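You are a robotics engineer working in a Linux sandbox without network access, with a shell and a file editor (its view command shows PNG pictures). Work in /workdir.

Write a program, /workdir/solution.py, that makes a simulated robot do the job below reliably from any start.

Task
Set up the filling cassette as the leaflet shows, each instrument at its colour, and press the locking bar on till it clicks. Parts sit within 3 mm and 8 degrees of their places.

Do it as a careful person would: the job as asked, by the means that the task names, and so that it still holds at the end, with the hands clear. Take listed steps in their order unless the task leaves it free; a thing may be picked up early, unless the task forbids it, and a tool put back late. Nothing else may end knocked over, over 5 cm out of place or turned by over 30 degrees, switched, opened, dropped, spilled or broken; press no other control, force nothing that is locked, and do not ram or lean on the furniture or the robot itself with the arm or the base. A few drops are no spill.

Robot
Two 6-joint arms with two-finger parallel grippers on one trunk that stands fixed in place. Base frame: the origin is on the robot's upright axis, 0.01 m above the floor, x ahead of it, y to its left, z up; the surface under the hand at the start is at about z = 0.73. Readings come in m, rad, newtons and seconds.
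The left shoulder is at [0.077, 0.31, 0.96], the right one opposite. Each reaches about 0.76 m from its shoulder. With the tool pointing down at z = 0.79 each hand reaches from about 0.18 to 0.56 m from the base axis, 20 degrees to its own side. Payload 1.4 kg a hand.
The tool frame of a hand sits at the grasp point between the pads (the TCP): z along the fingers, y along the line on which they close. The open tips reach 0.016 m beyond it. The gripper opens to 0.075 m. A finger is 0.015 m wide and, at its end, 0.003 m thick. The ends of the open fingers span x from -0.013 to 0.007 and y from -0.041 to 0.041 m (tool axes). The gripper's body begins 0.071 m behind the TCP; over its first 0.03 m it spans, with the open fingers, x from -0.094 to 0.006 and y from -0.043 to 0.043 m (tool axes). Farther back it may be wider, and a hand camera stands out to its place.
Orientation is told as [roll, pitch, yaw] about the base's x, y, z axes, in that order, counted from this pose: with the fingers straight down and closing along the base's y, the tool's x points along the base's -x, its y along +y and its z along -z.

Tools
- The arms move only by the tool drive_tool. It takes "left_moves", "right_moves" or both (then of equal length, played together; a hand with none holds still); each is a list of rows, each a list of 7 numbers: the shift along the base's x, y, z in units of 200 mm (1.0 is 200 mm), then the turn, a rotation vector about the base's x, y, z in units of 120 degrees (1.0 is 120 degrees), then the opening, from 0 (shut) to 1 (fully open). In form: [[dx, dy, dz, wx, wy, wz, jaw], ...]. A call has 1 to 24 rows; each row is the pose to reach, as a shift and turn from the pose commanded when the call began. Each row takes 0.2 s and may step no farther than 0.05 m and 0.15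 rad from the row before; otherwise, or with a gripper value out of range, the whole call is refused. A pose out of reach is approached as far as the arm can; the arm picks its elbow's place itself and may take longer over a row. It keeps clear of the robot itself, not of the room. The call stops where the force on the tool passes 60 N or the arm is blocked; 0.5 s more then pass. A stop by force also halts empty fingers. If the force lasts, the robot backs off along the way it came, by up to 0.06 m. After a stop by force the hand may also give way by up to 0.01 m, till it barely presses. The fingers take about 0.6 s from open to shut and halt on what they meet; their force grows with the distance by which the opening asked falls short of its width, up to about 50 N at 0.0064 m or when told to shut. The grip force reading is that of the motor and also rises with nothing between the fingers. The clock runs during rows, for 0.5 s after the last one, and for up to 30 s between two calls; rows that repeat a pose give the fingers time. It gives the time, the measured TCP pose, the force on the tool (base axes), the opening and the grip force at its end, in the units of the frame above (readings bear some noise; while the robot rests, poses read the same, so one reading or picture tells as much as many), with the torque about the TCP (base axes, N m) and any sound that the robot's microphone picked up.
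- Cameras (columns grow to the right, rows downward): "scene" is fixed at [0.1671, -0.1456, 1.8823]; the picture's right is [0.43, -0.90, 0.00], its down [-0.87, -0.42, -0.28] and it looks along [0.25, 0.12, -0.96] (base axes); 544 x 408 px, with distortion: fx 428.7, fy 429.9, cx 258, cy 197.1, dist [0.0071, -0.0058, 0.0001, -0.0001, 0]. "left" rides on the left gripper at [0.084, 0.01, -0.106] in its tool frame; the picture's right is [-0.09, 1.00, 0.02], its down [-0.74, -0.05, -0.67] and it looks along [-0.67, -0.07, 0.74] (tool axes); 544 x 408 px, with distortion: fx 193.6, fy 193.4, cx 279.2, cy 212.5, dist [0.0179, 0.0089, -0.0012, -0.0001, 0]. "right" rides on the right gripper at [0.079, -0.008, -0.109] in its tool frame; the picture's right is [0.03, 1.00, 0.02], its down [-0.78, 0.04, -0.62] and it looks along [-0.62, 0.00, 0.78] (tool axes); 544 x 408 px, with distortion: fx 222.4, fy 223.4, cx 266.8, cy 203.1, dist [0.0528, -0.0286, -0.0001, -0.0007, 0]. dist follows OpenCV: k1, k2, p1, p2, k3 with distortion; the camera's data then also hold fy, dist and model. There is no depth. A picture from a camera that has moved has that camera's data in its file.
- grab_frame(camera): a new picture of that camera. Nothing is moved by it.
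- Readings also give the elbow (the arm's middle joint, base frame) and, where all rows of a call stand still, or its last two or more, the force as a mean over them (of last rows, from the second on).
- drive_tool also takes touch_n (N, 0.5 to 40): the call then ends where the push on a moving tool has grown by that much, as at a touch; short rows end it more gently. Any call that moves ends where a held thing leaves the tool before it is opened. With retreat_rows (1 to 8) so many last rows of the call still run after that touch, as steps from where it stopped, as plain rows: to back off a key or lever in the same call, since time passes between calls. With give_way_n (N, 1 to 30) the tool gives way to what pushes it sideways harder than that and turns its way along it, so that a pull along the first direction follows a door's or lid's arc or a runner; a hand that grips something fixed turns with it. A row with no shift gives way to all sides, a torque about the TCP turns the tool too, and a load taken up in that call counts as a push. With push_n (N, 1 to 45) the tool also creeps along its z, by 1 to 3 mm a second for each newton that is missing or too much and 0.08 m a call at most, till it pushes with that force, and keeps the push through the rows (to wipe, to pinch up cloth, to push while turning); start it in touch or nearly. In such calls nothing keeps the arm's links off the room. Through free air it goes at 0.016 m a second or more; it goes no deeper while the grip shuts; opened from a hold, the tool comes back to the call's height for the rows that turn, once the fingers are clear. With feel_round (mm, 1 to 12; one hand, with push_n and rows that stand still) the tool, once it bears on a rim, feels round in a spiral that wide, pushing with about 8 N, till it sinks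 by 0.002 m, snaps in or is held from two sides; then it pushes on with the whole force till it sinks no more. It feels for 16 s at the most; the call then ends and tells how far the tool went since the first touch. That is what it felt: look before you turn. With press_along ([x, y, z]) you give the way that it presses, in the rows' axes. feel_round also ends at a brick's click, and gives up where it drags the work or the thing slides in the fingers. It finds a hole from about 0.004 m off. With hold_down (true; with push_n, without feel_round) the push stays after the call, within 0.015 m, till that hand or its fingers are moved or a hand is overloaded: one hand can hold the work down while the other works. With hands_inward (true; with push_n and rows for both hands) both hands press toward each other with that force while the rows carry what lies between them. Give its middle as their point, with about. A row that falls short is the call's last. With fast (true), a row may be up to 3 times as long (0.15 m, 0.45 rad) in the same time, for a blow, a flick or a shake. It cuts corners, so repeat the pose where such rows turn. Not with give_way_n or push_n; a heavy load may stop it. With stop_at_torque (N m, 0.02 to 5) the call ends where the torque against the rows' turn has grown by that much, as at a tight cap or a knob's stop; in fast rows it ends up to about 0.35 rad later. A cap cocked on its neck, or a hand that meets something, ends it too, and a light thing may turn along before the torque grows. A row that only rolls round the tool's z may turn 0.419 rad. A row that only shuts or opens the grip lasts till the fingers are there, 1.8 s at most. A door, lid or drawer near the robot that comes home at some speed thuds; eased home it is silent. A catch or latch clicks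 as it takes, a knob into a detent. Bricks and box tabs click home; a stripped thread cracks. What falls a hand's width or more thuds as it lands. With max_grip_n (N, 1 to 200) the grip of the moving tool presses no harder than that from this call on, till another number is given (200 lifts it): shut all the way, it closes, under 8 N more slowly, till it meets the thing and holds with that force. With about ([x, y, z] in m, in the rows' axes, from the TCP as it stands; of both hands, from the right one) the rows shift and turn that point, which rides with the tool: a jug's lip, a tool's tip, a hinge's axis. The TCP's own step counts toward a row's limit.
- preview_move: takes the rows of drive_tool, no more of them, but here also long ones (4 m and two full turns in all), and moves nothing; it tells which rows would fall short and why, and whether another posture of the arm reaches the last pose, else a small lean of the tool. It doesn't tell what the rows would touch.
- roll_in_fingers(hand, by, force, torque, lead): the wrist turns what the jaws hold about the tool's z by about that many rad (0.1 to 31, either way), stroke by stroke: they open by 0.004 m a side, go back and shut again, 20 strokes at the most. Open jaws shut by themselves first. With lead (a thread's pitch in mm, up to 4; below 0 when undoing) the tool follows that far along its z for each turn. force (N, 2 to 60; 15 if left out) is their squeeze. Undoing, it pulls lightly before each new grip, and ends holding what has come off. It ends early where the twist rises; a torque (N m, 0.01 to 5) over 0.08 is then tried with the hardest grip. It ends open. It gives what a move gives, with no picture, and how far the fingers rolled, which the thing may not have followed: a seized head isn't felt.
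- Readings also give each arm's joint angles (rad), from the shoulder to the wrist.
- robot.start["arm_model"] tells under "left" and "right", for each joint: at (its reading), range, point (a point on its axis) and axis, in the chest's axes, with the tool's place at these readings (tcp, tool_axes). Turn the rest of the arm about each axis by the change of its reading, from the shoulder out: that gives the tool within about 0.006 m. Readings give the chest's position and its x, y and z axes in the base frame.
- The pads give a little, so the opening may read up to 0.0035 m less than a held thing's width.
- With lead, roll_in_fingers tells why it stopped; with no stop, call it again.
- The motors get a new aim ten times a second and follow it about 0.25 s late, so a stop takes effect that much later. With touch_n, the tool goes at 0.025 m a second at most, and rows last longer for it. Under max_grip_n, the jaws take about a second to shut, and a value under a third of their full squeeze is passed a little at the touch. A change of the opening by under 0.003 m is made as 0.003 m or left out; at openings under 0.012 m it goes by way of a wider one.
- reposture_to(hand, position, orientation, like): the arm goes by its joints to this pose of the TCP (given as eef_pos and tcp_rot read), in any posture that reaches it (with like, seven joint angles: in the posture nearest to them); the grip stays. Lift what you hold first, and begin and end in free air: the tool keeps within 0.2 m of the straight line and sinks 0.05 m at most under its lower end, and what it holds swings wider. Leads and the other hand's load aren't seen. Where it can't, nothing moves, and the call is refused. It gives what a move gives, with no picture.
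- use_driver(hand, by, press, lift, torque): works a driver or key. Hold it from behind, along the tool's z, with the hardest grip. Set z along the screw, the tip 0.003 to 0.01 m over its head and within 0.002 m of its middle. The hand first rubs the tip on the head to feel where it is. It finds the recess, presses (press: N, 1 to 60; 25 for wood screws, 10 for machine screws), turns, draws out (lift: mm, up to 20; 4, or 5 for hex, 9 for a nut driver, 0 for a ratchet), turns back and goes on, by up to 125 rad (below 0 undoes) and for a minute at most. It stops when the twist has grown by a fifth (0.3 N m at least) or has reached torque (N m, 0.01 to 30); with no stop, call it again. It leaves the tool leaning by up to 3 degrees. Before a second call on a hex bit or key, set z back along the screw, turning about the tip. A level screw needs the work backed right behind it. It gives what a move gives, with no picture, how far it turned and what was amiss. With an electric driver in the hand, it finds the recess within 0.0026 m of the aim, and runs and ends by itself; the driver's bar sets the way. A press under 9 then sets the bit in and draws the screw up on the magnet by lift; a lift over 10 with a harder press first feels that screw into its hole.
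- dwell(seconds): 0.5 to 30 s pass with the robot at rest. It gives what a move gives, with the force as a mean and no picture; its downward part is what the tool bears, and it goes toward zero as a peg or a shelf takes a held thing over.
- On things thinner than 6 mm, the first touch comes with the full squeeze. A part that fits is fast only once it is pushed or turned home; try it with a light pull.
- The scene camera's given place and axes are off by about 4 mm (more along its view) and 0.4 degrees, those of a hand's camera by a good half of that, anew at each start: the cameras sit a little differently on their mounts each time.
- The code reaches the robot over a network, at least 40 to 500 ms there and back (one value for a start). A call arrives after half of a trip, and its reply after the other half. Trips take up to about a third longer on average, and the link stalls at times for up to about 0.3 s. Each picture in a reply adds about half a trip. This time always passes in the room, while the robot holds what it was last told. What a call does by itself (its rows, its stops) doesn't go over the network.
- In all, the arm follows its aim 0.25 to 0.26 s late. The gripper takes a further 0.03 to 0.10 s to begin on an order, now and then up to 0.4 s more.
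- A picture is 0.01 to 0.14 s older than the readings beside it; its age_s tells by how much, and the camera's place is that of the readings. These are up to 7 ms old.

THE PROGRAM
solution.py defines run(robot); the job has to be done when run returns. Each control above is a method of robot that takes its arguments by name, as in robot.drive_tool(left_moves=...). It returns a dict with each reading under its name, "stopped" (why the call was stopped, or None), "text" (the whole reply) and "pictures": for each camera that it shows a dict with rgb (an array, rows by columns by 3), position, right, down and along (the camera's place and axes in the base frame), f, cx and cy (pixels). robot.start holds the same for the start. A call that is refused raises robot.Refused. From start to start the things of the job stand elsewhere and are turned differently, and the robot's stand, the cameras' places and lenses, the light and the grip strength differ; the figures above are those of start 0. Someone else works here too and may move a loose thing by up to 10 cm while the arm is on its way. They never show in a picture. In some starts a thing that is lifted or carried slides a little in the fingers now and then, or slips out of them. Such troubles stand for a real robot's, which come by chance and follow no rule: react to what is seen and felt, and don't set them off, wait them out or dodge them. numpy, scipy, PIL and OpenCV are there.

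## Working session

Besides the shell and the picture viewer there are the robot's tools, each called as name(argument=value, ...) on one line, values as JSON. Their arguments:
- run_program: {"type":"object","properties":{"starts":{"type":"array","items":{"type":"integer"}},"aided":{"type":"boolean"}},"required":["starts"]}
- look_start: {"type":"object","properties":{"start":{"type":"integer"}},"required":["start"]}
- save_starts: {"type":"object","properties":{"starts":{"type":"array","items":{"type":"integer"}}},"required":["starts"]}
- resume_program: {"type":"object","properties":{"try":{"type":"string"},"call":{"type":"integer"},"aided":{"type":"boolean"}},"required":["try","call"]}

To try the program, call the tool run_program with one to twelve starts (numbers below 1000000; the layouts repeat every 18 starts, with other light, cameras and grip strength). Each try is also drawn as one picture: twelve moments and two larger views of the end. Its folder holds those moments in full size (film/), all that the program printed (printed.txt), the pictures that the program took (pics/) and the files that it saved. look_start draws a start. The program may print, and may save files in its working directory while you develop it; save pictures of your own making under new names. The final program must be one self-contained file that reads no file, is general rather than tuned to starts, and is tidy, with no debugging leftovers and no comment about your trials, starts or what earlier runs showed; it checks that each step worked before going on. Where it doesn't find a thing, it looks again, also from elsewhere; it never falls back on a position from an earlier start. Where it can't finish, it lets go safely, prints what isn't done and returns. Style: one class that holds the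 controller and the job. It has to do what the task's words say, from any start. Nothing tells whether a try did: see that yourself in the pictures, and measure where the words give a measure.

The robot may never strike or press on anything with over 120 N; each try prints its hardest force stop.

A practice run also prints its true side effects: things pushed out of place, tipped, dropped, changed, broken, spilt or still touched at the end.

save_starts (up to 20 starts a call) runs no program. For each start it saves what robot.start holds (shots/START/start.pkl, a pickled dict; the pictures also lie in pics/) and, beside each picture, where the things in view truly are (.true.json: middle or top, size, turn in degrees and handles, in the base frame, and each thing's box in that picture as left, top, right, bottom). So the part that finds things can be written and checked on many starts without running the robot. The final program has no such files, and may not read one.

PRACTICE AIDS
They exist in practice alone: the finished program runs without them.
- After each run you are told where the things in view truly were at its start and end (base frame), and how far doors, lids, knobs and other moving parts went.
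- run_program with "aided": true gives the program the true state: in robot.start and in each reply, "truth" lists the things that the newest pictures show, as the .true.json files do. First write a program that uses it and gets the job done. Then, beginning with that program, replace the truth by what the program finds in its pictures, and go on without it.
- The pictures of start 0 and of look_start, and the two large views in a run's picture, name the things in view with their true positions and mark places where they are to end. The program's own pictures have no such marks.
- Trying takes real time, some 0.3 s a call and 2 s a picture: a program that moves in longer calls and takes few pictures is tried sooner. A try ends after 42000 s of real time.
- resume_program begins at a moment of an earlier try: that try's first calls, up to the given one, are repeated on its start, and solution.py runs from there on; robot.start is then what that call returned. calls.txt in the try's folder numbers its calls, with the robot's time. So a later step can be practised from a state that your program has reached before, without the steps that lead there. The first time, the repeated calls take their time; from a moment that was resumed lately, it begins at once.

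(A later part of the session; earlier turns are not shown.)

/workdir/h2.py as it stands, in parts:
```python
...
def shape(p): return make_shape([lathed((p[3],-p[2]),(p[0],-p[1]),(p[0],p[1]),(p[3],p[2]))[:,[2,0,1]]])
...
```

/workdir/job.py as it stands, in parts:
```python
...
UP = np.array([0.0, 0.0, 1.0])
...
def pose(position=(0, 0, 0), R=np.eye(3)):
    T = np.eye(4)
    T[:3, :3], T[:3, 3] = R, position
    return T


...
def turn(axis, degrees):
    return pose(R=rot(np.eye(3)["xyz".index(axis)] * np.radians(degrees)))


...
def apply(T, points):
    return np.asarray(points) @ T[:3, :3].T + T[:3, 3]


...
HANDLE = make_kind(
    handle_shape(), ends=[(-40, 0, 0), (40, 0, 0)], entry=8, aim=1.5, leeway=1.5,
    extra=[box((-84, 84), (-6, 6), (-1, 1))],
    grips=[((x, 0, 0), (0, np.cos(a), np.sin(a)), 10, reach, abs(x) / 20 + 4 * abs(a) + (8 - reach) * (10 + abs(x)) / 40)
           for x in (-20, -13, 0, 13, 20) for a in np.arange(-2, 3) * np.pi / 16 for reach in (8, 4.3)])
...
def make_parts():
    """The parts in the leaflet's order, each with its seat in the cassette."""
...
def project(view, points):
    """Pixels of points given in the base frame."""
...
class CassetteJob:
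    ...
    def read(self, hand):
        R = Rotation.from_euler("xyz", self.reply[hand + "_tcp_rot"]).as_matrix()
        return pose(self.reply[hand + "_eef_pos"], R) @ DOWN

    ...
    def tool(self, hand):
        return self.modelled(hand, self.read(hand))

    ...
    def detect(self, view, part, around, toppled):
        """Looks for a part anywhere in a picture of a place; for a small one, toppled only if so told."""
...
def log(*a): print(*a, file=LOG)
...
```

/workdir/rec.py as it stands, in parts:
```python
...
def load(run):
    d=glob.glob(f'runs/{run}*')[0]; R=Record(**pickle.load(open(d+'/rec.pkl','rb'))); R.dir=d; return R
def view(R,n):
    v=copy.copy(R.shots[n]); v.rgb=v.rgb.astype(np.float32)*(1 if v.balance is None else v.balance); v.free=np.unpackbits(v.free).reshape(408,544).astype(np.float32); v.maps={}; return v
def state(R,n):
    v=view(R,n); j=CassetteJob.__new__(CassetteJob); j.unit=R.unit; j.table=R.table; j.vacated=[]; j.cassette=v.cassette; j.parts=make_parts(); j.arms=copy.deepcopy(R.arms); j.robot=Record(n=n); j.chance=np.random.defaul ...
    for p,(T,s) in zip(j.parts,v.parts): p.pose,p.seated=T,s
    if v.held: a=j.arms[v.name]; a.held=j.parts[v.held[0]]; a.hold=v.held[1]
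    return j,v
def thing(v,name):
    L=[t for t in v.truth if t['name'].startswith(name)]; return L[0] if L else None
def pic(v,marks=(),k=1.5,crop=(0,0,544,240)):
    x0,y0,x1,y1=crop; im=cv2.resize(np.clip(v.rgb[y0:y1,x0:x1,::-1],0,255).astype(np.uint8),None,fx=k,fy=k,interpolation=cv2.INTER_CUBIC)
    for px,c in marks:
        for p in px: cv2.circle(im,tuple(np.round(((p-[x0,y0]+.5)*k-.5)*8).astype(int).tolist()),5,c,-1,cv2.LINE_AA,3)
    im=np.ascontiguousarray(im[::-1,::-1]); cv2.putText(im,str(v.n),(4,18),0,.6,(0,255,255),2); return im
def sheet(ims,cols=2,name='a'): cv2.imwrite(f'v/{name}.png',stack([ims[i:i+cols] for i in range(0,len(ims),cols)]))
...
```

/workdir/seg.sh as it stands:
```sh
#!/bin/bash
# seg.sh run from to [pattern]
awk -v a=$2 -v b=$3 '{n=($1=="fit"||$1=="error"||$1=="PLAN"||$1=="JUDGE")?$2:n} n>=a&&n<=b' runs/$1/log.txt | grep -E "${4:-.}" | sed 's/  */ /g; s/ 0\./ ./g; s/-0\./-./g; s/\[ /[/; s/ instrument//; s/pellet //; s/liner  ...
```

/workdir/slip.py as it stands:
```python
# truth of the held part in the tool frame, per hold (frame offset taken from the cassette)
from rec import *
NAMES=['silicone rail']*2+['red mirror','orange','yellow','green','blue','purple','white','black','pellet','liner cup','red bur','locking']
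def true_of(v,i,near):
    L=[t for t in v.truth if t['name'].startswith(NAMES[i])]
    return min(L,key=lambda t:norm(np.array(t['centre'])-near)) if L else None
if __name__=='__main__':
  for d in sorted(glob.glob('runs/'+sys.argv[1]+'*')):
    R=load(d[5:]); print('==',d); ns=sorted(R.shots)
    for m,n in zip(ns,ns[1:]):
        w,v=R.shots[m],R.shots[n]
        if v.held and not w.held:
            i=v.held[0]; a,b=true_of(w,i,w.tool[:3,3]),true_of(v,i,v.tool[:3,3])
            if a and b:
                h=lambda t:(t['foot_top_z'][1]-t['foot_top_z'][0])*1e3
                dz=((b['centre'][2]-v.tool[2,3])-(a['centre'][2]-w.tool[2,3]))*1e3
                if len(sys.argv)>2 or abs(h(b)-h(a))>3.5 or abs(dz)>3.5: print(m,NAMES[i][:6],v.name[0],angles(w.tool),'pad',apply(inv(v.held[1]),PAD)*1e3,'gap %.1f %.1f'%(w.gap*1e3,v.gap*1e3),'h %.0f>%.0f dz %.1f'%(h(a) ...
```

View /workdir/v/a.png

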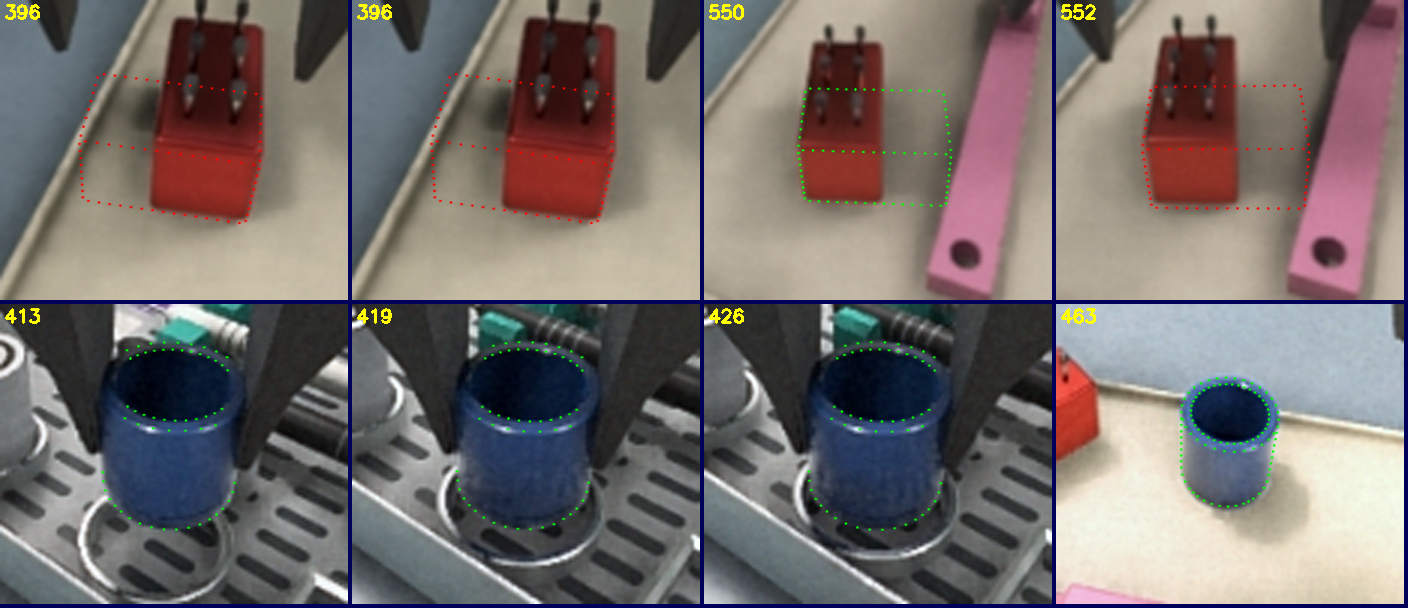

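```bash
cd /workdir && cat > e29.py <<'E'
# each descent of a small part / rail / bar: measured height, and true-minus-believed error along the level line of sight
from slip import *
import re
rows={}
for run in sys.argv[1:]:
  for d in sorted(glob.glob('runs/'+run+'*')):
    R=load(d[5:]); L=open(d+'/log.txt').read()
    for m in re.finditer(r'error (\d+) .*\n +down (\S+) (\S+)',L):
        n=int(m[1]); v=R.shots[n]; nx=R.shots[min(x for x in R.shots if x>n)]; i=v.held[0]
        if 1<i<10: continue
        P=make_parts()[i]; c=thing(v,'filling'); t=true_of(v,i,v.tool[:3,3])
        if not c or not t or t['tilt']>15: continue
        T=v.tool@(nx.held[1] if nx.held else v.held[1]); Cb=nx.cassette
        C=pose(np.r_[c['centre'][:2],c['foot_top_z'][0]+6*R.unit])@turn('z',c['yaw'])
        mid={0:9.7,1:9.7,10:18,11:14,12:19,13:9.5}[i]
        b=apply(inv(Cb)@T,UP*mid*R.unit); tr=apply(inv(C),t['centre'])
        if norm(b[:2]-P.place[:2]*R.unit)>.01: continue
        s=b-apply(inv(Cb),v.camera[:3,3]); s/=norm(s); h=s[:2]/norm(s[:2]); e=(tr-b)*1e3
        rows.setdefault(P.name,[]).append((d[5:8]+':'+d[-2:],n,float(m[3])/R.unit/1e3,e[:2]@h,e[:2]@[-h[1],h[0]],e[2],s[2]))
pickle.dump(rows,open('e29.pkl','wb'))
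for k,r in rows.items():
    A=np.array([x[2:] for x in r]); ok=A[:,0]<4.2+2.5*(k[0]=='l' and k[1]=='o')
    print(k,'in: %d'%ok.sum(),'mean',A[ok].mean(0),'sd',A[ok].std(0))
    last=None
    for x in r:
        if x[2]>4.2+2.5*(k[:2]=='lo'):
            if last!=x[0]: print('\n   ',x[0],x[1],end=' ')
            last=x[0]; print('(%.1f %.1f %.1f)'%x[2:5],end='')
    print()
E
python3 e29.py 016
```

```text
rail in: 24 mean [ 0.7  0.2  0.2  0.3 -0.7] sd [0.3 0.5 0.4 0.5 0.1]

    016:40 63 (7.8 2.2 0.8)(7.9 2.0 0.8)(7.8 2.3 1.2)(7.8 1.6 0.3)(7.9 2.1 0.9)(7.8 2.2 0.9)(7.7 1.6 0.2)
pellet holder in: 12 mean [ 1.2  1.9  0.1 -0.8 -0.6] sd [1.  1.4 0.6 0.8 0.1]

    016:38 353 (7.5 2.8 -1.0)(7.4 2.5 0.9)
    016:40 489 (7.4 2.9 -0.9)(7.6 4.0 -1.2)(7.5 3.2 -1.0)(7.8 4.0 -1.2)
    016:46 382 (8.0 2.6 -0.3)(7.9 2.8 0.3)
    016:48 376 (4.3 -9.3 0.2)(4.3 -9.7 -0.1)(4.3 -9.6 0.2)(4.4 -9.3 0.2)(4.4 -9.5 -0.2)(4.4 -10.2 0.1)(7.1 2.4 0.7)(7.2 2.0 0.8)(5.8 1.5 1.1)
liner cup in: 13 mean [ 1.5  1.1  0.1  0.2 -0.6] sd [1.1 1.4 0.5 1.3 0.2]

    016:42 391 (8.1 1.7 0.0)(8.3 1.6 -0.4)(8.3 1.9 -0.4)(8.2 1.7 -0.6)
    016:45 447 (9.3 3.3 0.8)
    016:46 419 (8.8 3.5 0.3)(9.1 3.6 0.0)(9.0 3.2 -0.1)(8.9 3.1 0.2)(8.9 3.3 0.2)(8.9 3.8 0.1)
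    016:47 382 (7.3 2.9 -0.5)
    016:48 486 (7.0 1.2 1.7)(6.7 1.3 1.1)(6.4 0.9 1.1)(5.8 -5.2 1.2)(5.1 -0.5 -0.0)(6.7 2.2 -0.6)(6.7 0.6 0.5)
bur stand in: 12 mean [ 1.4  0.5  0.1 -0.3 -0.7] sd [0.8 0.7 0.5 0.6 0.1]

    016:48 596 (8.3 2.7 -0.3)(7.9 2.0 -0.5)(8.6 2.3 -0.7)(8.5 2.4 -1.0)(8.5 2.2 -0.6)(8.3 2.3 -0.8)
locking bar in: 11 mean [ 1.8  0.1 -0.3  0.8 -0.7] sd [0.3 0.4 0.4 0.4 0.1]
```

```bash
cd /workdir && ./seg.sh 016_start46 396 417 'fit' | head -24; ./seg.sh 016_start38 40 60 'stand' | head -20
```

```text
 fit 396 holder [-.1 .4 -. -. . .3] sh .85 e .74 t .20 f .77 
 fit 396 holder [-.1 .3 -.3 -2.4 5. .1] sh .84 e .75 t .21 f .78 
 fit 399 cup [.6 -1.4 -.9 -.6 2.2 -. ] sh 1.00 e .75 t .25 f .64 
 fit 399 bur stand [-1. -1.7 1.3 -2. .3 -6.1] sh 1.00 e .80 t .69 f .89 
 fit 399 locking bar [.1 -.5 .6 -3. 5. -4. ] sh 1.00 e .53 t .33 f .78 
 fit 401 cup [-.4 .6 .2 -.4 2.6 -. ] sh 1.00 e .71 t .20 f .63 
 fit 409 cup [-2.8 .6 2.7 6.8 25.2 . ] sh .60 e .73 t -.13 f .61 
 fit 409 cup [-.7 . .4 -.1 8. .3] sh .60 e .77 t -.13 f .60 
 fit 413 cup [-.4 -.3 .2 -6. 3.2 1.1] sh .61 e .74 t -.01 f .89 
 fit 413 cup [-.5 -.5 -.1 -8.4 17.6 .7] sh .62 e .59 t .09 f .91 
 fit 413 cup [2.3 .3 -3.5 -5.4 45. .6] sh .62 e .61 t .25 f .94 
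 fit 417 cup [-.3 -.2 .2 -1.3 -3.9 .6] sh .60 e .73 t -.08 f .87 
 fit 417 cup [-.9 -.3 .5 -.8 3. .2] sh .60 e .67 t -.08 f .87 
 fit 417 cup [-1.1 -.3 .6 -2.5 10.3 .3] sh .62 e .62 t -.02 f .87 
```

```bash
cd /workdir && cat > e30.py <<'E'
# line-of-sight error of the hold at the first descent: as fitted in hand (b) and as it was before the grip (a)
from slip import *
import re
rows={}
for run in sys.argv[1:]:
  for d in sorted(glob.glob('runs/'+run+'*')):
    R=load(d[5:]); L=open(d+'/log.txt').read(); ns=sorted(R.shots); seen=set()
    for m in re.finditer(r'error (\d+) .*\n +down (\S+) (\S+)',L):
        k=ns.index(int(m[1]))-1; v=R.shots[ns[k]]; nx=R.shots[ns[k+1]]; i=v.held[0]
        if 1<i<10: continue
        g=k
        while R.shots[ns[g]].held: g-=1
        if g in seen: continue
        seen.add(g); w=R.shots[ns[g]]
        P=make_parts()[i]; c=thing(v,'filling'); t=true_of(v,i,v.tool[:3,3])
        if not c or not t or t['tilt']>6 or any('SLID %d\n'%x in L for x in ns[g:k+1]): continue
        C=pose(np.r_[c['centre'][:2],c['foot_top_z'][0]+6*R.unit])@turn('z',c['yaw']); Cb=nx.cassette
        mid=UP*{0:9.7,1:9.7,10:18,11:14,12:19,13:9.5}[i]*R.unit; tr=apply(inv(v.tool)@Cb@inv(C),t['centre'])
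        b=apply(nx.held[1],mid); a=apply(inv(w.tool)@w.parts[i][0],mid); s=b-(inv(v.tool)@v.camera)[:3,3]; s/=norm(s)
        if norm(tr-b)>.012: continue
        foot=(apply(w.tool@R.shots[ns[g+1]].held[1],[0,0,0])[2]-R.table-6*R.unit)/(w.tool[:3,:3]@s)[2]
        rows.setdefault(P.name,[]).append(((tr-b)@s*1e3,(tr-a)@s*1e3,-foot*1e3))
for k,r in rows.items():
    A=np.array(r); print(k,A.mean(0),A.std(0)); print('  b',A[:,0]); print('  a',A[:,1]); print('  f',A[:,2])
E
python3 e30.py 016
```

```text
rail [ 0.1  0.  -0.2] [0.8 0.7 1.7]
  b [ 1.1  0.9 -0.4 -0.4  2.   0.9  0.   0.1  0.8  0.5  0.3 -1.4  0.   0.6 -0.1 -0.2  0.4 -1.5  0.  -0.3 -0.3 -0.9  0.1  0.8 -0.4]
  a [ 1.1  0.9 -0.5 -0.6  1.8  0.8 -0.3 -0.1  0.7  0.4  0.2 -1.2 -0.1  0.4 -0.2 -0.4  0.5 -1.4 -0.1 -0.5 -0.4 -0.8 -0.2  0.7 -0.6]
  f [ 3.2  2.1  0.8  1.   0.4  0.4 -0.1 -0.6  0.4 -5.3 -3.8 -0.7 -0.9 -1.2 -1.9  0.3 -0.5 -0.4 -0.4  0.6  1.3 -1.3 -0.8  1.4  1.6]
pellet holder [2.  1.2 0. ] [1.2 1.9 2.8]
  b [ 3.3  2.   2.9 -1.   0.7  2.4  3.4  1.   2.3  2.5  1.4  3.3]
  a [ 3.9  0.5  2.6 -3.6  0.9 -0.8  2.9  0.5  1.7  2.5  1.1  2.2]
  f [ 2.9  0.9 -1.4 -4.3 -3.4 -1.9 -2.9  0.5  2.5  1.9  0.4  5.3]
liner cup [ 2.  -0.5 -0.7] [1.4 1.3 2.7]
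  b [ 2.4  2.6 -0.   1.4  2.5 -0.1  1.5  3.5  4.1 -0.3  2.3  2.   4.1]
  a [-0.9 -0.2 -0.1 -1.6 -2.3 -1.9 -2.   0.2 -0.7 -0.5  3.   0.6 -0. ]
  f [ 2.5  1.9 -3.8 -2.  -2.5 -3.4 -3.4  1.4  3.7 -0.3 -4.2 -2.1  3. ]
bur stand [0.7 0.3 0.3] [0.9 1.1 2.3]
  b [ 1.1  0.8  0.6  0.3 -0.  -0.   1.3  0.3 -0.1 -0.2  2.9  1.9  0.3]
  a [ 1.  -0.5  1.1  0.7 -0.3 -0.9  1.5 -0.3 -0.4 -1.3  2.2  2.2 -0.8]
  f [ 2.4  0.7 -0.6 -1.9 -3.3 -2.4 -2.7  1.5  1.3  4.8  3.   0.9 -0.3]
locking bar [-0.4 -0.2 -1. ] [0.4 0.5 1.8]
  b [ 0.2 -0.4 -0.6 -0.4  0.  -0.3 -0.1 -0.9 -1.1 -0.7 -0.1]
  a [ 0.3  0.1 -1.2 -0.   0.1 -0.2  0.1 -0.7 -0.9 -0.2 -0. ]
  f [ 1.7  0.  -1.8 -4.9 -2.1 -2.7 -0.4 -0.6  1.1 -2.1  0.5]
```

```bash
cd /workdir && grep -E "STOPPED.*left the tool" runs/0{08,09,10,11,12,13,14,16}*/log.txt | sed 's/runs.//; s/.log.txt//' | cut -c1-70; grep -h "left the tool" runs/015*/calls.txt | head -3 | cut -c1-200; grep -n "stand" runs/016_start38/log.txt | head -6 | sed 's/  */ /g';  grep -n "stand" runs/016_start40/log.txt | head -6 | sed 's/  */ /g'
```

```text
012_start0:  STOPPED 145 stopped in row 6 (left hand): the held thing 
012_start0:  STOPPED 401 stopped in row 8 (left hand): the held thing 
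013_start13:  STOPPED 424 stopped in row 10 (left hand): the held thin
013_start17:  STOPPED 385 stopped in row 12 (right hand): the held thi
014_start3:  STOPPED 2132 stopped in row 2 (right hand): the held thin
014_start9:  STOPPED 707 stopped in row 9 (right hand): the held thing
016_start45:  STOPPED 104 stopped in row 5 (left hand): the held thing
016_start48:  STOPPED 335 stopped in row 5 (right hand): the held thin
50: fit 36 bur stand [ 7.7 7.5 0.9 -0.9 1.1 -9.5] sh 0.99 e 0.51 t 0.35 f 0.67 
51: found 36 bur stand [ 562.8 -228.2 741.2] [-0. 0. 1.]
691: fit 370 bur stand [-1.4 1.4 1.3 -0.2 2.2 66.6] sh 1.00 e 0.35 t 0.26 f 0.67 
719:PLAN 390 bur stand right yaw -57 pitch 15 roll -0 > yaw 96 pitch 15 roll 0 cost 0.6 [ 0. -0. 17.] 
720: fit 392 bur stand [ 2.6 -8.9 -8.8 1.4 0.6 -85.9] sh 1.00 e 0.47 t 0.32 f 0.54 
721: fit 392 bur stand [ 2.6 -8.9 -8.7 1.3 0.5 -84.5] sh 1.00 e 0.47 t 0.32 f 0.53 
51: fit 37 bur stand [ -8.5 -3.3 0.7 0.7 -0.5 145.4] sh 0.99 e 0.51 t 0.31 f 0.62 
52: found 37 bur stand [ 574.1 -281.2 747.3] [ 0. -0. 1.]
929: fit 524 bur stand [ 3.7 4.6 -4.8 -0.8 1.6 10.4] sh 0.90 e 0.35 t 0.23 f 0.61 
962:PLAN 548 bur stand right yaw -51 pitch 20 roll -0 > yaw 87 pitch 20 roll 0 cost 1.2 [ 0. 0. 22.5] 
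963: fit 550 bur stand [ -1.1 -6.3 1.3 -1.1 -0.1 -26.8] sh 1.00 e 0.39 t 0.28 f 0.48 
964: fit 550 bur stand [ -3. -4.7 4.7 -1.2 -0.9 -27. ] sh 0.98 e 0.35 t 0.30 f 0.47 
```

```bash
cd /workdir && cat > b1.py <<'E'
# collects the search pictures of lost parts: run, picture, part index, aim
from slip import *
import re
out=[]
for d in sorted(glob.glob('runs/014*'))+['runs/013_start13','runs/013_start17','runs/016_start45','runs/016_start48','runs/016_start38','runs/016_start43']:
    R=load(d[5:]); names=[p.name for p in make_parts()]; L=open(d+'/log.txt').read().split('\n'); n=0; per={}
    for k,l in enumerate(L):
        m=re.match(r' search (.*) \[(.*)\]',l)
        if not m: continue
        w=L[k+1].split()
        if w[0]!='fit': continue
        n=int(w[1]); v=R.shots[n]; i=next(i for i in range(14) if names[i]==m[1] and v.parts[i][0] is None); aim=np.array(m[2].split(),float)/1e3
        if n<50: continue
        t=true_of(v,i,np.r_[aim,R.table]); key=(i,t and tuple(np.round(np.array(t['centre'])*100)))
        per[key]=per.get(key,0)+1
        if per[key]<=(8 if i in (8,9,10) else 2): out.append(dict(run=d[5:],n=n,i=i,aim=aim,R=Record(shots={n:v},unit=R.unit,table=R.table,arms=R.arms)))
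pickle.dump(out,open('b1.pkl','wb')); print(len(out),np.bincount([o['i'] for o in out]))
E
python3 b1.py && cat > b2.py <<'E'
from slip import *
B=pickle.load(open('b1.pkl','rb')); ims=[]; seen={}
for o in B:
    if o['i']!=int(sys.argv[1]): continue
    v=view(o['R'],o['n']); t=true_of(v,o['i'],0)
    if not t: continue
    x,y=project(v,np.array(t['centre'])).astype(int); W=int(sys.argv[2]); key=(o['run'],tuple(np.round(np.array(t['centre'])*50)))
    if W<x<544-W and W<y<260 and v.free[y,x] and seen.get(key,0)<2:
        seen[key]=seen.get(key,0)+1; v.n='%s:%d'%(o['run'][9:],o['n']); ims.append(pic(v,[],float(sys.argv[3]),(x-W,y-W,x+W,y+W)))
sheet(ims[:int(sys.argv[4])],int(1400/(2*W*float(sys.argv[3]))))
E
python3 b2.py 10 40 2.5 28
```

```text
288 [10  4  6  7 11  9 12 10 57 35 63 20 23 21]
```

View /workdir/v/a.png

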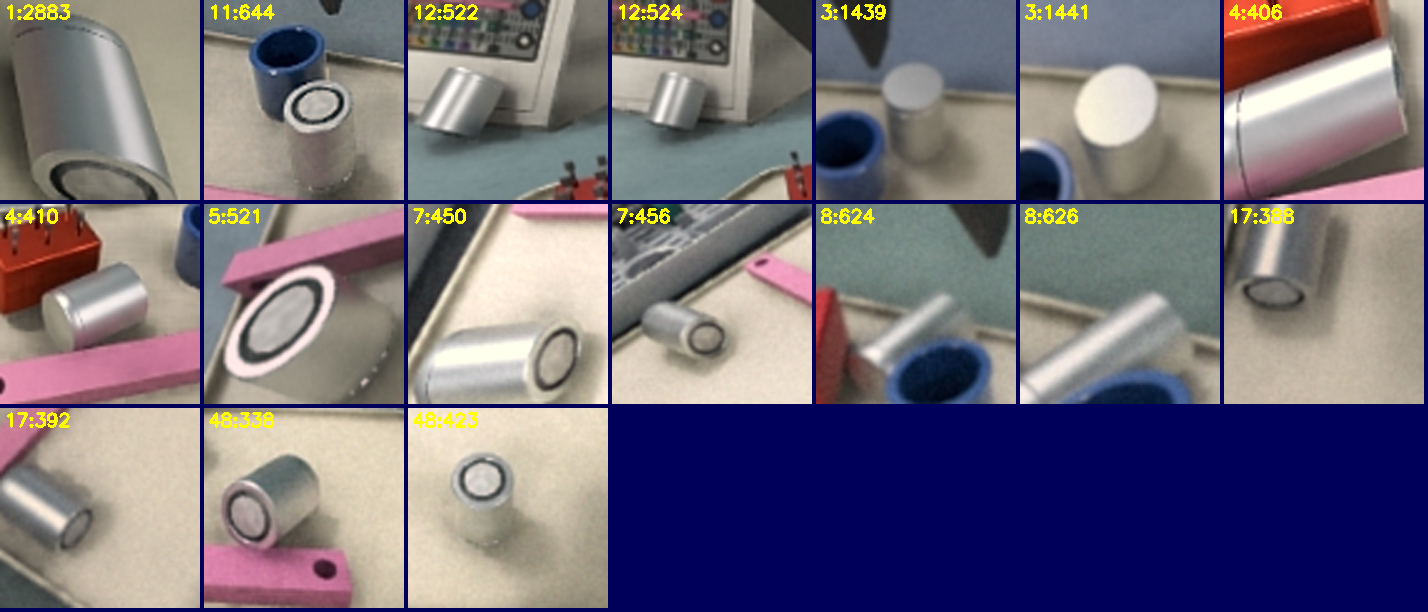

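```bash
cd /workdir && cat > b3.py <<'E'
# benchmark of detect on lost parts:  b3.py indices [v]
from slip import *
from multiprocessing import Pool
import job
cv2.setNumThreads(1)
B=pickle.load(open('b1.pkl','rb'))
def one(k):
    o=B[k]; j,v=state(o['R'],o['n']); p=j.parts[o['i']]; t=true_of(v,o['i'],np.r_[o['aim'],.75]); fits=[]; t0=time.time()
    job.log_fit=lambda v,p,g,f: fits.append(f)
    j.detect(v,p,o['aim'],True); mid=p.kind.shape.corners.mean(0)*j.unit; vis=False
    c=thing(v,'filling'); off=np.r_[v.cassette[:2,3]-c['centre'][:2],0] if c else 0
    def err(T): return norm((apply(T,mid)-t['centre']-off)[:2])*1e3 if t else 999
    if t:
        x,y=project(v,np.array(t['centre'])).astype(int); vis=15<x<530 and 15<y<390 and v.free[y,x]>0 and abs(t['centre'][:2]-o['aim']).max()<.13
    f=p.pose is not None and min((f for f in fits if f),key=lambda f:norm(f.pose-p.pose)); near=[g for g in fits if g and err(g.pose)<9]; g=max(near,key=merit) if near else None
    s=lambda f:'e%.2f t%.2f f%.2f s%.1f z%.1f h%d'%(f.edge,f.tint,f.fill,f.share,f.pose[2,2 if p.kind is not HANDLE else 0],(j.foot(p,f.pose)-j.table)*1e3) if f else '-'
    res=('hit' if err(p.pose)<12 else 'ghost' if not vis else 'wrong') if p.pose is not None else 'miss' if vis else 'none'
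    return k,res,'%s:%d'%(o['run'][9:],o['n']),(s(f)+' d%d'%err(p.pose) if f else '')+(' | '+s(g) if res in('miss','wrong') else ''),p.pose,time.time()-t0
if __name__=='__main__':
  for i in map(int,sys.argv[1].split(',')):
    with Pool(2) as P: r=P.map(one,[k for k,o in enumerate(B) if o['i']==i],1)
    pickle.dump(r,open('b3_%d.pkl'%i,'wb'))
    print(NAMES[i],{k:sum(x[1]==k for x in r) for k in ('hit','miss','wrong','ghost','none')},'%.1f s'%np.mean([x[-1] for x in r]))
    for x in sorted(r,key=lambda x:x[1]):
        if len(sys.argv)>2 and x[1][0] in sys.argv[2]: print(' ',*[str(a).replace('0.','.') for a in x[:4]])
E
export OMP_NUM_THREADS=1 OPENBLAS_NUM_THREADS=1; python3 b3.py 10 hmwg
```

```text
pellet {'hit': 10, 'miss': 11, 'wrong': 3, 'ghost': 10, 'none': 29} 5.5 s
  38 ghost 1:2883 e.32 t.17 f.93 s1.0 z1.0 h4 d318
  39 ghost 1:2889 e.56 t.16 f.96 s.8 z-.0 h9 d316
  40 ghost 1:2891 e.38 t.12 f.88 s1.0 z1.0 h5 d340
  41 ghost 1:2895 e.38 t.08 f.86 s1.0 z1.0 h6 d339
  254 ghost 9:581 e.39 t.09 f.89 s1.0 z1.0 h4 d288
  255 ghost 9:583 e.36 t.17 f.91 s1.0 z1.0 h3 d291
  256 ghost 9:591 e.44 t.17 f.92 s1.0 z1.0 h4 d283
  257 ghost 9:599 e.36 t.17 f.93 s1.0 z1.0 h4 d292
  258 ghost 9:618 e.47 t.15 f.91 s1.0 z1.0 h4 d304
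  259 ghost 9:626 e.44 t.15 f.90 s1.0 z1.0 h4 d309
  64 hit 11:644 e.73 t.22 f.86 s1.0 z1.0 h5 d10
  133 hit 4:406 e.67 t.11 f.91 s.8 z-.0 h2 d6
  134 hit 4:410 e.67 t.05 f.85 s.9 z-.0 h4 d6
  135 hit 4:414 e.67 t.04 f.84 s.9 z-.0 h4 d4
  136 hit 4:418 e.69 t.05 f.85 s.9 z-.0 h5 d6
  137 hit 4:422 e.66 t.05 f.85 s.9 z-.0 h4 d4
  138 hit 4:426 e.69 t.04 f.84 s.9 z-.0 h4 d6
  171 hit 5:521 e.67 t.34 f.94 s1.0 z1.0 h2 d9
  280 hit 48:338 e.79 t.24 f.89 s1.0 z.3 h5 d11
  281 hit 48:423 e.68 t.20 f.82 s1.0 z1.0 h5 d8
  108 miss 3:1439  | e.47 t.08 f.88 s1.0 z-1.0 h11
  109 miss 3:1441  | e.50 t.07 f.88 s1.0 z-1.0 h18
  110 miss 3:1443  | e.43 t-.06 f.74 s1.0 z-1.0 h10
  112 miss 3:1447  | -
  114 miss 3:1451  | -
  231 miss 8:624  | -
  232 miss 8:626  | -
  233 miss 8:628  | -
  234 miss 8:630  | e.50 t.06 f.86 s.9 z-.0 h5
  235 miss 8:632  | -
  274 miss 17:388  | e.30 t-.06 f.71 s1.0 z1.0 h11
  203 wrong 7:460 e.37 t.21 f.95 s1.0 z1.0 h7 d231 | -
  276 wrong 17:392 e.36 t.12 f.88 s1.0 z1.0 h12 d81 | e.56 t.04 f.84 s1.0 z-.0 h5
  277 wrong 17:398 e.55 t.13 f.83 s.7 z.0 h6 d14 | e.58 t.05 f.85 s.6 z.0 h4
```

```bash
cd /workdir && ./seg.sh 014_start7 135 165 'found|PLAN|orange|grasp|SETB' | grep -v "fit 13[5-9]\|fit 15[2-4]" | head -16; ./seg.sh 014_start9 238 262 'found|PLAN|yellow|grasp|SETB' | grep -v "fit 24[0-3]"| head -8; python3 - <<'E'
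from slip import *
for r,i,ns in (('7',3,(145,160)),('9',4,(247,268)),('8',5,(275,294))):
    R=load('014_start'+r)
    for n in ns:
        v=R.shots[min(R.shots,key=lambda m:abs(m-n))]; c=thing(v,'filling'); C=pose(np.r_[c['centre'][:2],c['foot_top_z'][0]+6*R.unit])@turn('z',c['yaw']); t=true_of(v,i,0); T=v.parts[i][0]; g=thing(v,'grey')
        print(r,v.n,'true',apply(inv(C),t['centre'])/R.unit,'believed',T is not None and (inv(v.cassette)@T)[:3,3]/R.unit,T is not None and (T[2,3]-R.table)*1e3, 'in tray',apply(inv(pose(g['centre'])@turn('z',g['yaw'])),t['centre'])/R.unit)
E
```

```text
 found 139 orange [362.3 174.8 747.5] [0. . 1.]
PLAN 139 orange left yaw 4 pitch 0 roll 0 > yaw 1 pitch -0 roll -0 cost 1.2 [0. . 2.8] 
 fit 141 orange [.6 -.8 -1.1 . -.3 -5.2] sh 1.00 e .68 t .51 f .95 
 fit 143 orange [-.2 .2 -2.7 . -.2 -3.3] sh 1.00 e .71 t .47 f .95 
SETBACK 149 stopped in row 4 (left hand): the force on the tool passed its limit at 66 N (the readings are from after the stop); t
 search orange [362.7 174.2]
 found 153 orange [362.5 172.8 747.4] [0. . 1.]
PLAN 153 orange left yaw 3 pitch 5 roll 0 > yaw 1 pitch 5 roll -0 cost 1.2 [0. . 3.4] 
 fit 155 orange [.4 .5 -.5 -. .7 -1.1] sh 1.00 e .63 t .51 f .94 
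 fit 157 orange [-.6 -.5 -1.3 -.1 1.7 3.7] sh 1.00 e .72 t .48 f .93 
SETBACK 163 stopped in row 4 (left hand): the force on the tool passed its limit at 64 N (the readings are from after the stop); t
 search orange [362.2 172.8]
 found 242 yellow [497.9 27.5 738.4] [0. . 1.]
PLAN 242 yellow right yaw 1 pitch 20 roll 0 > yaw -5 pitch 20 roll 0 cost 3.1 [0. . 4.8] 
 fit 245 yellow [-.1 -1.1 .6 . -.4 -3.6] sh 1.00 e .65 t .46 f .88 
 fit 247 yellow [-2.4 .9 -2.1 -. 3.5 1.6] sh 1.00 e .63 t .37 f .82 
 at grasp [-2.8 -20.9 17.5 -96.7 7.4 4.4]
SETBACK 258 the fingers did not get round the yellow
 search yellow [495.4 27.3]
7 143 true [-183.5   19.9   -0.9] believed [-184.    20.3   -2.8] 2.6256850174386503 in tray [140.9 -33.9  -8.2]
7 157 true [-183.5   19.9   -0.9] believed [-183.4   20.2   -2.3] 3.1231564526059685 in tray [140.9 -33.9  -8.2]
9 247 true [-164.4   -7.1   -0.8] believed [-164.8   -6.5   -3.1] 3.045317654348012 in tray [144.7  -3.4  -8.3]
9 268 true [-163.3   -7.    -0.8] believed [-165.6   -7.8   -2.5] 3.606218779018344 in tray [144.7  -3.4  -8.3]
8 275 true [-173.5  -14.1   -1.3] believed [-177.   -10.4   -3. ] 3.9246461946327305 in tray [131.1  -9.1  -7.6]
8 294 true [-173.5  -14.1   -1.3] believed [-177.1  -10.3   -3.7] 3.212152910243571 in tray [131.1  -9.1  -7.6]
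```

```bash
cd /workdir && cat cr.py | head -12; python3 cr.py 014_start7 142 150; python3 cr.py 014_start9 246 259; python3 cr.py 014_start8 274 284
```

```text
# cr.py run from to : commanded steps and the read pose's change
from rec import *
R=load(sys.argv[1]); a,b=map(int,sys.argv[2:4]); C=None
for i,(name,k,r) in enumerate(R.calls,1):
    if name!='drive_tool' or not a<=i<=b: continue
    h='left' if 'left_moves' in k else 'right'; row=np.array(k[h+'_moves'][-1]); p=np.r_[r[h+'_eef_pos'],r[h+'_tcp_rot']]*1e3; q=np.array(r[h+'_joint angles'])[[0,1,3,4,5,6]]*1e3
    if C is None: C=np.zeros(3); p0=p; q0=q; print(q)
    else: C+=row[:3]*200
    print(i,len(k[h+'_moves']),'c',*np.round(C,1),'r',*np.round(p-p0,1)[:3],'q',*np.round(q-q0).astype(int),'f',*np.round(r[h+'_contact_force']).astype(int))
[ 312.  600. 1873.  677. 1599.  435.]
142 5 c 0.0 0.0 0.0 r 0.0 0.0 0.0 q 0 0 0 0 0 0 f 0 1 18
144 4 c 0.8 -4.8 -11.5 r -6.2 12.7 -5.6 q -3 9 17 2 50 -21 f 2 5 35
145 2 c 4.6 -9.8 -14.7 r -6.4 13.4 -6.0 q -5 18 7 14 50 -23 f 2 8 41
146 1 c 5.8 -9.8 -16.3 r -6.6 13.7 -6.3 q -5 11 17 2 50 -23 f 7 4 46
147 1 c 5.8 -9.8 -16.5 r -6.6 13.9 -6.4 q -5 11 19 0 50 -21 f 7 3 47
148 1 c 5.8 -9.8 -16.5 r -6.6 13.9 -6.4 q -5 11 19 0 50 -21 f 6 4 46
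149 4 c 5.8 -9.8 -30.7 r -9.0 18.1 -2.2 q -7 2 14 28 68 -30 f 0 0 13
150 4 c 5.8 -9.8 -15.7 r -6.8 15.4 5.7 q -5 -17 5 46 57 -27 f 0 0 -1
[ 668. 1140.  846.  862. 1843.  665.]
246 5 c 0.0 0.0 0.0 r 0.0 0.0 0.0 q 0 0 0 0 0 0 f -6 -4 18
248 6 c -1.6 10.8 -16.0 r -2.8 -8.7 -6.4 q -1 21 -15 33 23 -11 f -4 -4 31
249 2 c -1.0 15.8 -21.0 r -4.7 -9.8 -9.9 q -3 10 18 11 18 -9 f -6 -6 38
250 1 c 0.4 15.8 -21.0 r -4.4 -9.9 -9.8 q -5 17 4 21 16 -9 f -9 -8 36
251 1 c 1.0 15.8 -21.0 r -4.5 -9.9 -10.1 q -5 22 -5 26 16 -11 f -7 -7 37
252 1 c 1.4 15.8 -21.0 r -4.2 -9.8 -9.8 q -5 26 -13 33 16 -11 f -9 -7 37
253 4 c 0.9 15.9 -35.7 r -5.1 -9.9 -13.6 q -1 26 0 19 21 -11 f -14 -11 53
254 1 c 1.7 15.9 -35.2 r -4.8 -10.4 -13.7 q -3 26 2 19 23 -11 f -16 -10 53
255 1 c 2.0 15.9 -35.2 r -4.6 -10.4 -13.2 q -3 28 -3 23 23 -11 f -15 -10 51
256 1 c 2.0 15.9 -35.2 r -4.6 -10.3 -13.2 q -3 28 -3 23 23 -11 f -15 -11 50
257 1 c 2.0 15.9 -35.2 r -4.6 -10.3 -13.2 q -3 28 -3 23 23 -11 f -14 -10 50
258 1 c 2.1 15.9 -35.2 r -4.6 -10.3 -13.2 q -3 28 -3 23 23 -11 f -14 -10 50
259 4 c 2.1 15.9 -20.2 r -3.8 -9.5 -9.6 q -3 22 -6 26 21 -11 f -8 -7 36
[ 887. 1133.  908.  819. 1738.  651.]
274 5 c 0.0 0.0 0.0 r 0.0 0.0 0.0 q 0 0 0 0 0 0 f -4 -6 0
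276 1 c -0.4 -1.0 -1.8 r 0.7 -0.8 -1.6 q -4 5 -6 5 0 21 f -5 -7 0
277 1 c -1.3 -1.2 -1.9 r -1.1 -1.2 -3.7 q -2 1 10 -6 0 26 f 6 8 2
278 4 c -0.4 -0.6 -16.1 r -1.6 -1.7 -6.9 q -2 0 27 -23 0 24 f 2 1 15
279 2 c 0.4 -0.0 -20.7 r -1.4 -2.0 -8.2 q -2 3 24 -21 0 23 f -6 -6 19
280 1 c 0.7 0.4 -20.7 r -1.7 -1.5 -8.2 q 0 7 17 -16 0 23 f 0 -1 22
281 1 c 1.0 0.4 -20.7 r -1.8 -1.6 -8.3 q -2 5 21 -18 0 23 f 0 -1 22
282 1 c 1.3 0.4 -20.7 r -1.3 -2.0 -8.4 q -2 7 17 -16 0 23 f -5 -5 20
283 1 c 1.1 0.6 -20.7 r -1.3 -2.0 -8.4 q -2 7 17 -16 0 23 f -4 -5 20
284 4 c 1.1 0.6 -5.7 r -0.6 -1.0 -4.7 q -2 3 12 -11 0 23 f -6 -9 2
```

```bash
cd /workdir && ./seg.sh 014_start1 64 150 'found|PLAN|down|SETB|gap' | head -18; ./seg.sh 014_start4 179 192 'found|PLAN|down|SETB|gap|grasp' | head -8; python3 - <<'E'
from rec import *
R=load('014_start4')
for n in (189,190,191): print(R.calls[n-1][2]['text'][:330].replace('\n',' '), R.calls[n-1][2]['left_joint angles'])
ims=[]
for r,n in (('1',72),('1',100),('1',126),('4',254),('12',869),('1',3122),('4',586),('3',1200),('7',401)):
    R=load('014_start'+r+'/'[:0]) if r!='1' else Record(**pickle.load(open('runs/014_start1/rec.pkl','rb'))); n=min(R.shots,key=lambda m:abs(m-n)); ims.append(pic(view(R,n),k=1,crop=(40,0,504,260)))
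sheet(ims,3)
E
```

```text
 found 71 rail [377.4 -313.3 783.8] [-.1 .1 -1. ]
PLAN 71 rail right yaw 99 pitch 5 roll -8 > yaw -82 pitch 4 roll 39 cost 3.5 [-. . 11.6] [419.1 -323.6 767.2]
SETBACK 73 no grip brings the rail to its place
 found 75 rail [370. -307.2 783.1] [-.4 .3 -.9]
PLAN 75 rail right yaw 98 pitch 0 roll -17 > yaw -90 pitch -2 roll 28 cost 3.5 [.3 . 12.3] [ 419.1 -323.6 795.7]
PLAN 77 rail right yaw -81 pitch 0 roll -0 > yaw -78 pitch -0 roll -0 cost 2.2 [. -. 12.1] [ 419.1 -323.6 758.4]
 gap -.9 21.5
 down .9 3.7 [-1.6, .6, 9.1]
PLAN 97 rail right yaw -78 pitch 5 roll -0 > yaw -78 pitch 5 roll -0 cost .6 [-. . 11.5] [419.1 -323.6 758.4]
 gap -.7 21.4
 down .7 1.5 [-.8, -1.0, 6.0]
PLAN 116 rail right yaw -78 pitch 5 roll 0 > yaw -78 pitch 5 roll 0 cost .8 [. . 11.5] [ 419.1 -323.6 758.4]
 gap -.7 21.3
 down .7 .7 [-1.4, -1.3, 1.8]
PLAN 134 rail right yaw -78 pitch 0 roll 0 > yaw -78 pitch 0 roll 0 cost .7 [-. . 12.1] [419.1 -323.6 758.4]
 gap -.7 21.0
 down 2.0 1.6 [-1.0, -.3, 4.2]
 found 186 yellow [510. 9.6 761.2] [0. . 1.]
PLAN 186 yellow left yaw -4 pitch 20 roll 0 > yaw -4 pitch 20 roll 0 cost .8 [0. . 1.3] 
SETBACK 189 a pose is out of reach
SETBACK 191 a pose is out of reach
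clock: 290.7 left_eef_pos: [0.5125, -0.0011, 0.8088] left_tcp_rot: [0.017, -0.354, -1.859] left_contact_force: [-2.1, 2.2, 2.0] left_torque: [0.03, 0.01, 0.01] left_finger_gap: 0.016 left_grip_force: 0.1 left_joint angles: [0.56, 1.353, 0.0, 0.314, 1.358, 1.236, -1.276] left_elbow: [0.2952, 0.153, 1.0171] left hand out of reach, [0.56, 1.353, 0.0, 0.314, 1.358, 1.236, -1.276]
clock: 292.1 left_eef_pos: [0.5098, 0.0007, 0.8149] left_tcp_rot: [0.009, -0.351, -1.855] left_contact_force: [0.8, -0.9, -3.4] left_torque: [0.01, 0.02, 0.02] left_finger_gap: 0.016 left_grip_force: 0.0 left_joint angles: [0.559, 1.367, 0.0, 0.258, 1.407, 1.236, -1.276] left_elbow: [0.2959, 0.1522, 1.0131] left hand out of reac [0.559, 1.367, 0.0, 0.258, 1.407, 1.236, -1.276]
clock: 293.4 left_eef_pos: [0.5086, 0.001, 0.8205] left_tcp_rot: [0.007, -0.356, -1.854] left_contact_force: [1.3, -0.9, -1.7] left_torque: [0.03, -0.02, 0.03] left_finger_gap: 0.0751 left_grip_force: 0.1 left_joint angles: [0.559, 1.337, 0.0, 0.297, 1.398, 1.23, -1.276] left_elbow: [0.295, 0.1528, 1.021] left hand out of reach, [0.559, 1.337, 0.0, 0.297, 1.398, 1.23, -1.276]
```

View /workdir/v/a.png

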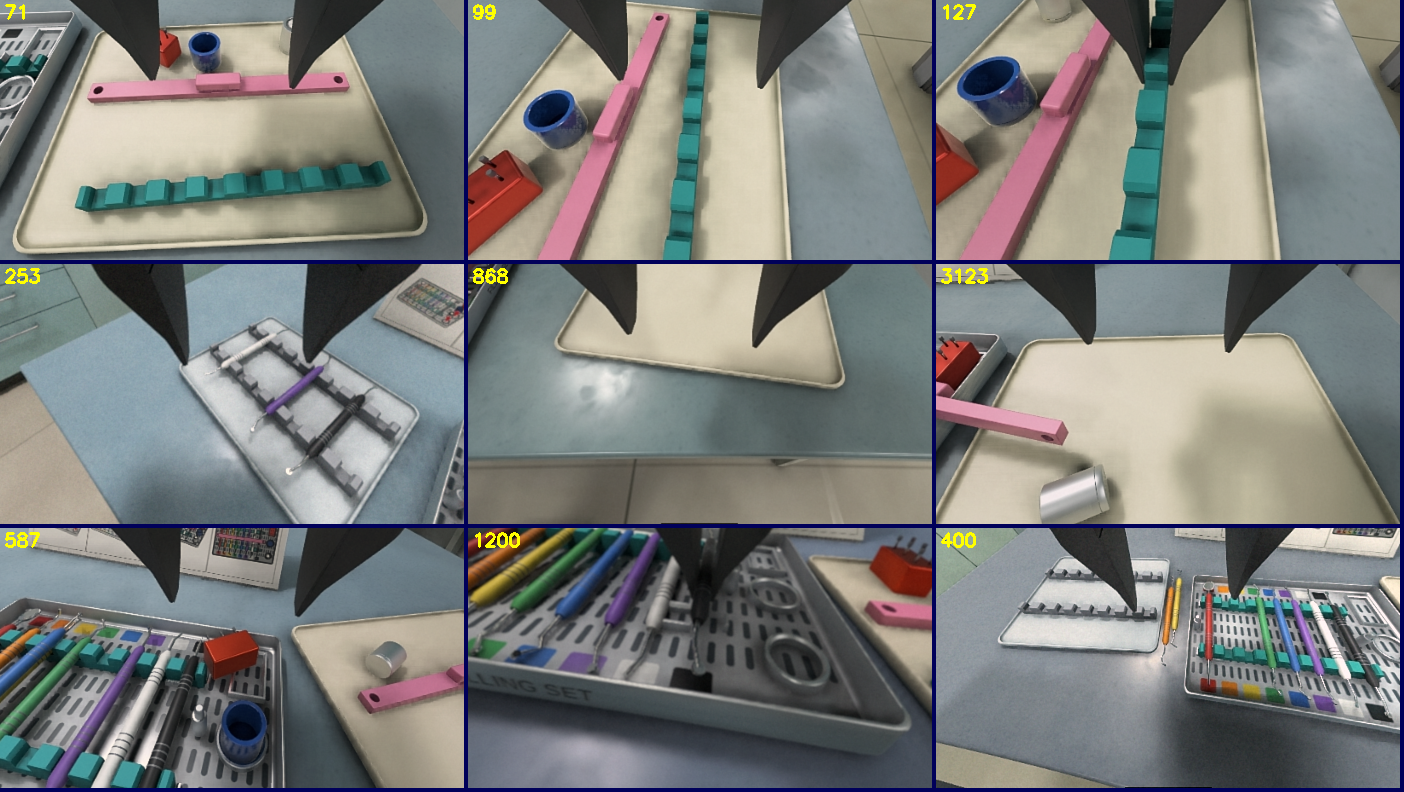

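```bash
cd /workdir && sed -i "s/d=glob.glob(f'runs\/{run}\*')\[0\]/d=sorted(glob.glob(f'runs\/{run}*'))[0]/" rec.py && python3 b1.py && export OMP_NUM_THREADS=1 OPENBLAS_NUM_THREADS=1; (time python3 b3.py 0,1,2,3,4,5,6,7,11,12,13 mwg) 2>&1 | cut -c1-110; python3 - <<'E'
import pickle,re,numpy as np
np.set_printoptions(precision=2,suppress=True,linewidth=200)
for i in (0,2,3,4,5,6,7,11,12,13):
    r=pickle.load(open('/workdir/b3_%d.pkl'%i,'rb')); A=np.array([[float(x[1:]) for x in h[3].split()[:3]] for h in r if h[1]=='hit'])
    print(i,'min',A.min(0),'merit',np.sort(A[:,0]+A[:,1])[:4])
E
```

```text
288 [10  4  6  7 11  9 12 10 57 35 63 20 23 21]
silicone rail {'hit': 3, 'miss': 2, 'wrong': 5, 'ghost': 0, 'none': 0} 4.1 s
  209 miss 8:73  | e.71 t.76 f.92 s.4 z-1.0 h-8
  210 miss 8:77  | e.54 t.50 f.83 s.5 z1.0 h5
  2 wrong 1:71 e.47 t.45 f.75 s1.0 z-1.0 h20 d16 | e.66 t.68 f.93 s.7 z-1.0 h0
  3 wrong 1:75 e.50 t.37 f.82 s.9 z-.9 h-6 d20 | e.75 t.48 f.87 s.9 z1.0 h5
  148 wrong 5:68 e.72 t.53 f.85 s1.0 z1.0 h5 d115 | e.65 t.63 f.86 s.8 z1.0 h5
  183 wrong 7:60 e.39 t.33 f.90 s1.0 z1.0 h2 d110 | e.47 t.17 f.74 s.3 z-.0 h-9
  244 wrong 9:60 e.51 t.42 f.84 s1.0 z1.0 h8 d125 | e.72 t.44 f.80 s.5 z1.0 h5
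silicone rail {'hit': 4, 'miss': 0, 'wrong': 0, 'ghost': 0, 'none': 0} 4.0 s
red mirror {'hit': 4, 'miss': 1, 'wrong': 0, 'ghost': 0, 'none': 1} 1.2 s
  278 miss 45:107  | e.48 t.45 f.89 s1.0 z-.0 h17
orange {'hit': 6, 'miss': 0, 'wrong': 0, 'ghost': 0, 'none': 1} 1.1 s
yellow {'hit': 11, 'miss': 0, 'wrong': 0, 'ghost': 0, 'none': 0} 1.2 s
green {'hit': 5, 'miss': 0, 'wrong': 1, 'ghost': 0, 'none': 3} 0.9 s
  54 wrong 11:384 e.57 t.45 f.77 s1.0 z.0 h9 d14 | -
blue {'hit': 10, 'miss': 0, 'wrong': 0, 'ghost': 2, 'none': 0} 1.2 s
  55 ghost 11:447 e.40 t.58 f.69 s.8 z.3 h0 d41
  130 ghost 4:255 e.43 t.37 f.84 s.6 z.0 h3 d21
purple {'hit': 6, 'miss': 0, 'wrong': 4, 'ghost': 0, 'none': 0} 1.2 s
  151 wrong 5:294 e.38 t.17 f.66 s.5 z.0 h2 d45 | e.37 t.32 f.78 s.5 z.0 h16
  152 wrong 5:296 e.36 t.27 f.72 s.9 z-.4 h-7 d52 | e.47 t.35 f.82 s1.0 z.0 h21
  284 wrong 38:219 e.36 t.33 f.66 s1.0 z-.0 h9 d17 | -
  285 wrong 38:227 e.36 t.34 f.69 s1.0 z-.0 h6 d18 | -
liner cup {'hit': 9, 'miss': 0, 'wrong': 1, 'ghost': 1, 'none': 9} 0.6 s
  66 ghost 11:689 e.71 t.69 f.91 s1.0 z-.0 h4 d12
  287 wrong 43:295 e.76 t.28 f.75 s1.0 z1.0 h2 d12 | e.31 t.34 f.77 s1.0 z.0 h2
red bur {'hit': 21, 'miss': 0, 'wrong': 2, 'ghost': 0, 'none': 0} 1.6 s
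  174 wrong 5:633 e.66 t.84 f.89 s.8 z1.0 h11 d12 | e.66 t.70 f.92 s.8 z-.2 h2
  175 wrong 5:640 e.70 t.81 f.88 s.9 z1.0 h11 d12 | e.63 t.77 f.94 s.8 z-.0 h7
locking {'hit': 10, 'miss': 0, 'wrong': 3, 'ghost': 2, 'none': 6} 1.4 s
  47 ghost 1:3123 e.57 t.24 f.62 s.6 z.0 h12 d27
  263 ghost 9:772 e.39 t.28 f.74 s.6 z1.0 h6 d19
  48 wrong 1:3125 e.43 t.43 f.86 s.8 z1.0 h4 d16 | e.74 t.59 f.88 s.9 z.0 h24
  146 wrong 4:748 e.37 t.28 f.72 s.8 z1.0 h12 d51 | -
  147 wrong 4:766 e.54 t.49 f.93 s.7 z1.0 h0 d12 | -

real	1m43.381s
user	2m56.619s
sys	0m21.291s
0 min [0.52 0.42 0.84] merit [1.04 1.07 1.28]
2 min [0.28 0.04 0.28] merit [0.32 0.47 0.64 0.74]
3 min [0.4  0.42 0.73] merit [0.85 0.93 1.   1.03]
4 min [0.27 0.39 0.81] merit [0.68 0.79 0.98 1.04]
5 min [0.31 0.25 0.7 ] merit [0.56 0.66 0.86 0.92]
6 min [0.26 0.17 0.58] merit [0.48 0.5  0.62 0.68]
7 min [0.32 0.18 0.6 ] merit [0.53 0.54 0.73 0.74]
11 min [ 0.33 -0.17  0.48] merit [0.6  0.73 0.82 0.84]
12 min [0.57 0.4  0.81] merit [1.07 1.15 1.19 1.24]
13 min [0.49 0.34 0.83] merit [0.83 0.91 0.96 1.03]
```

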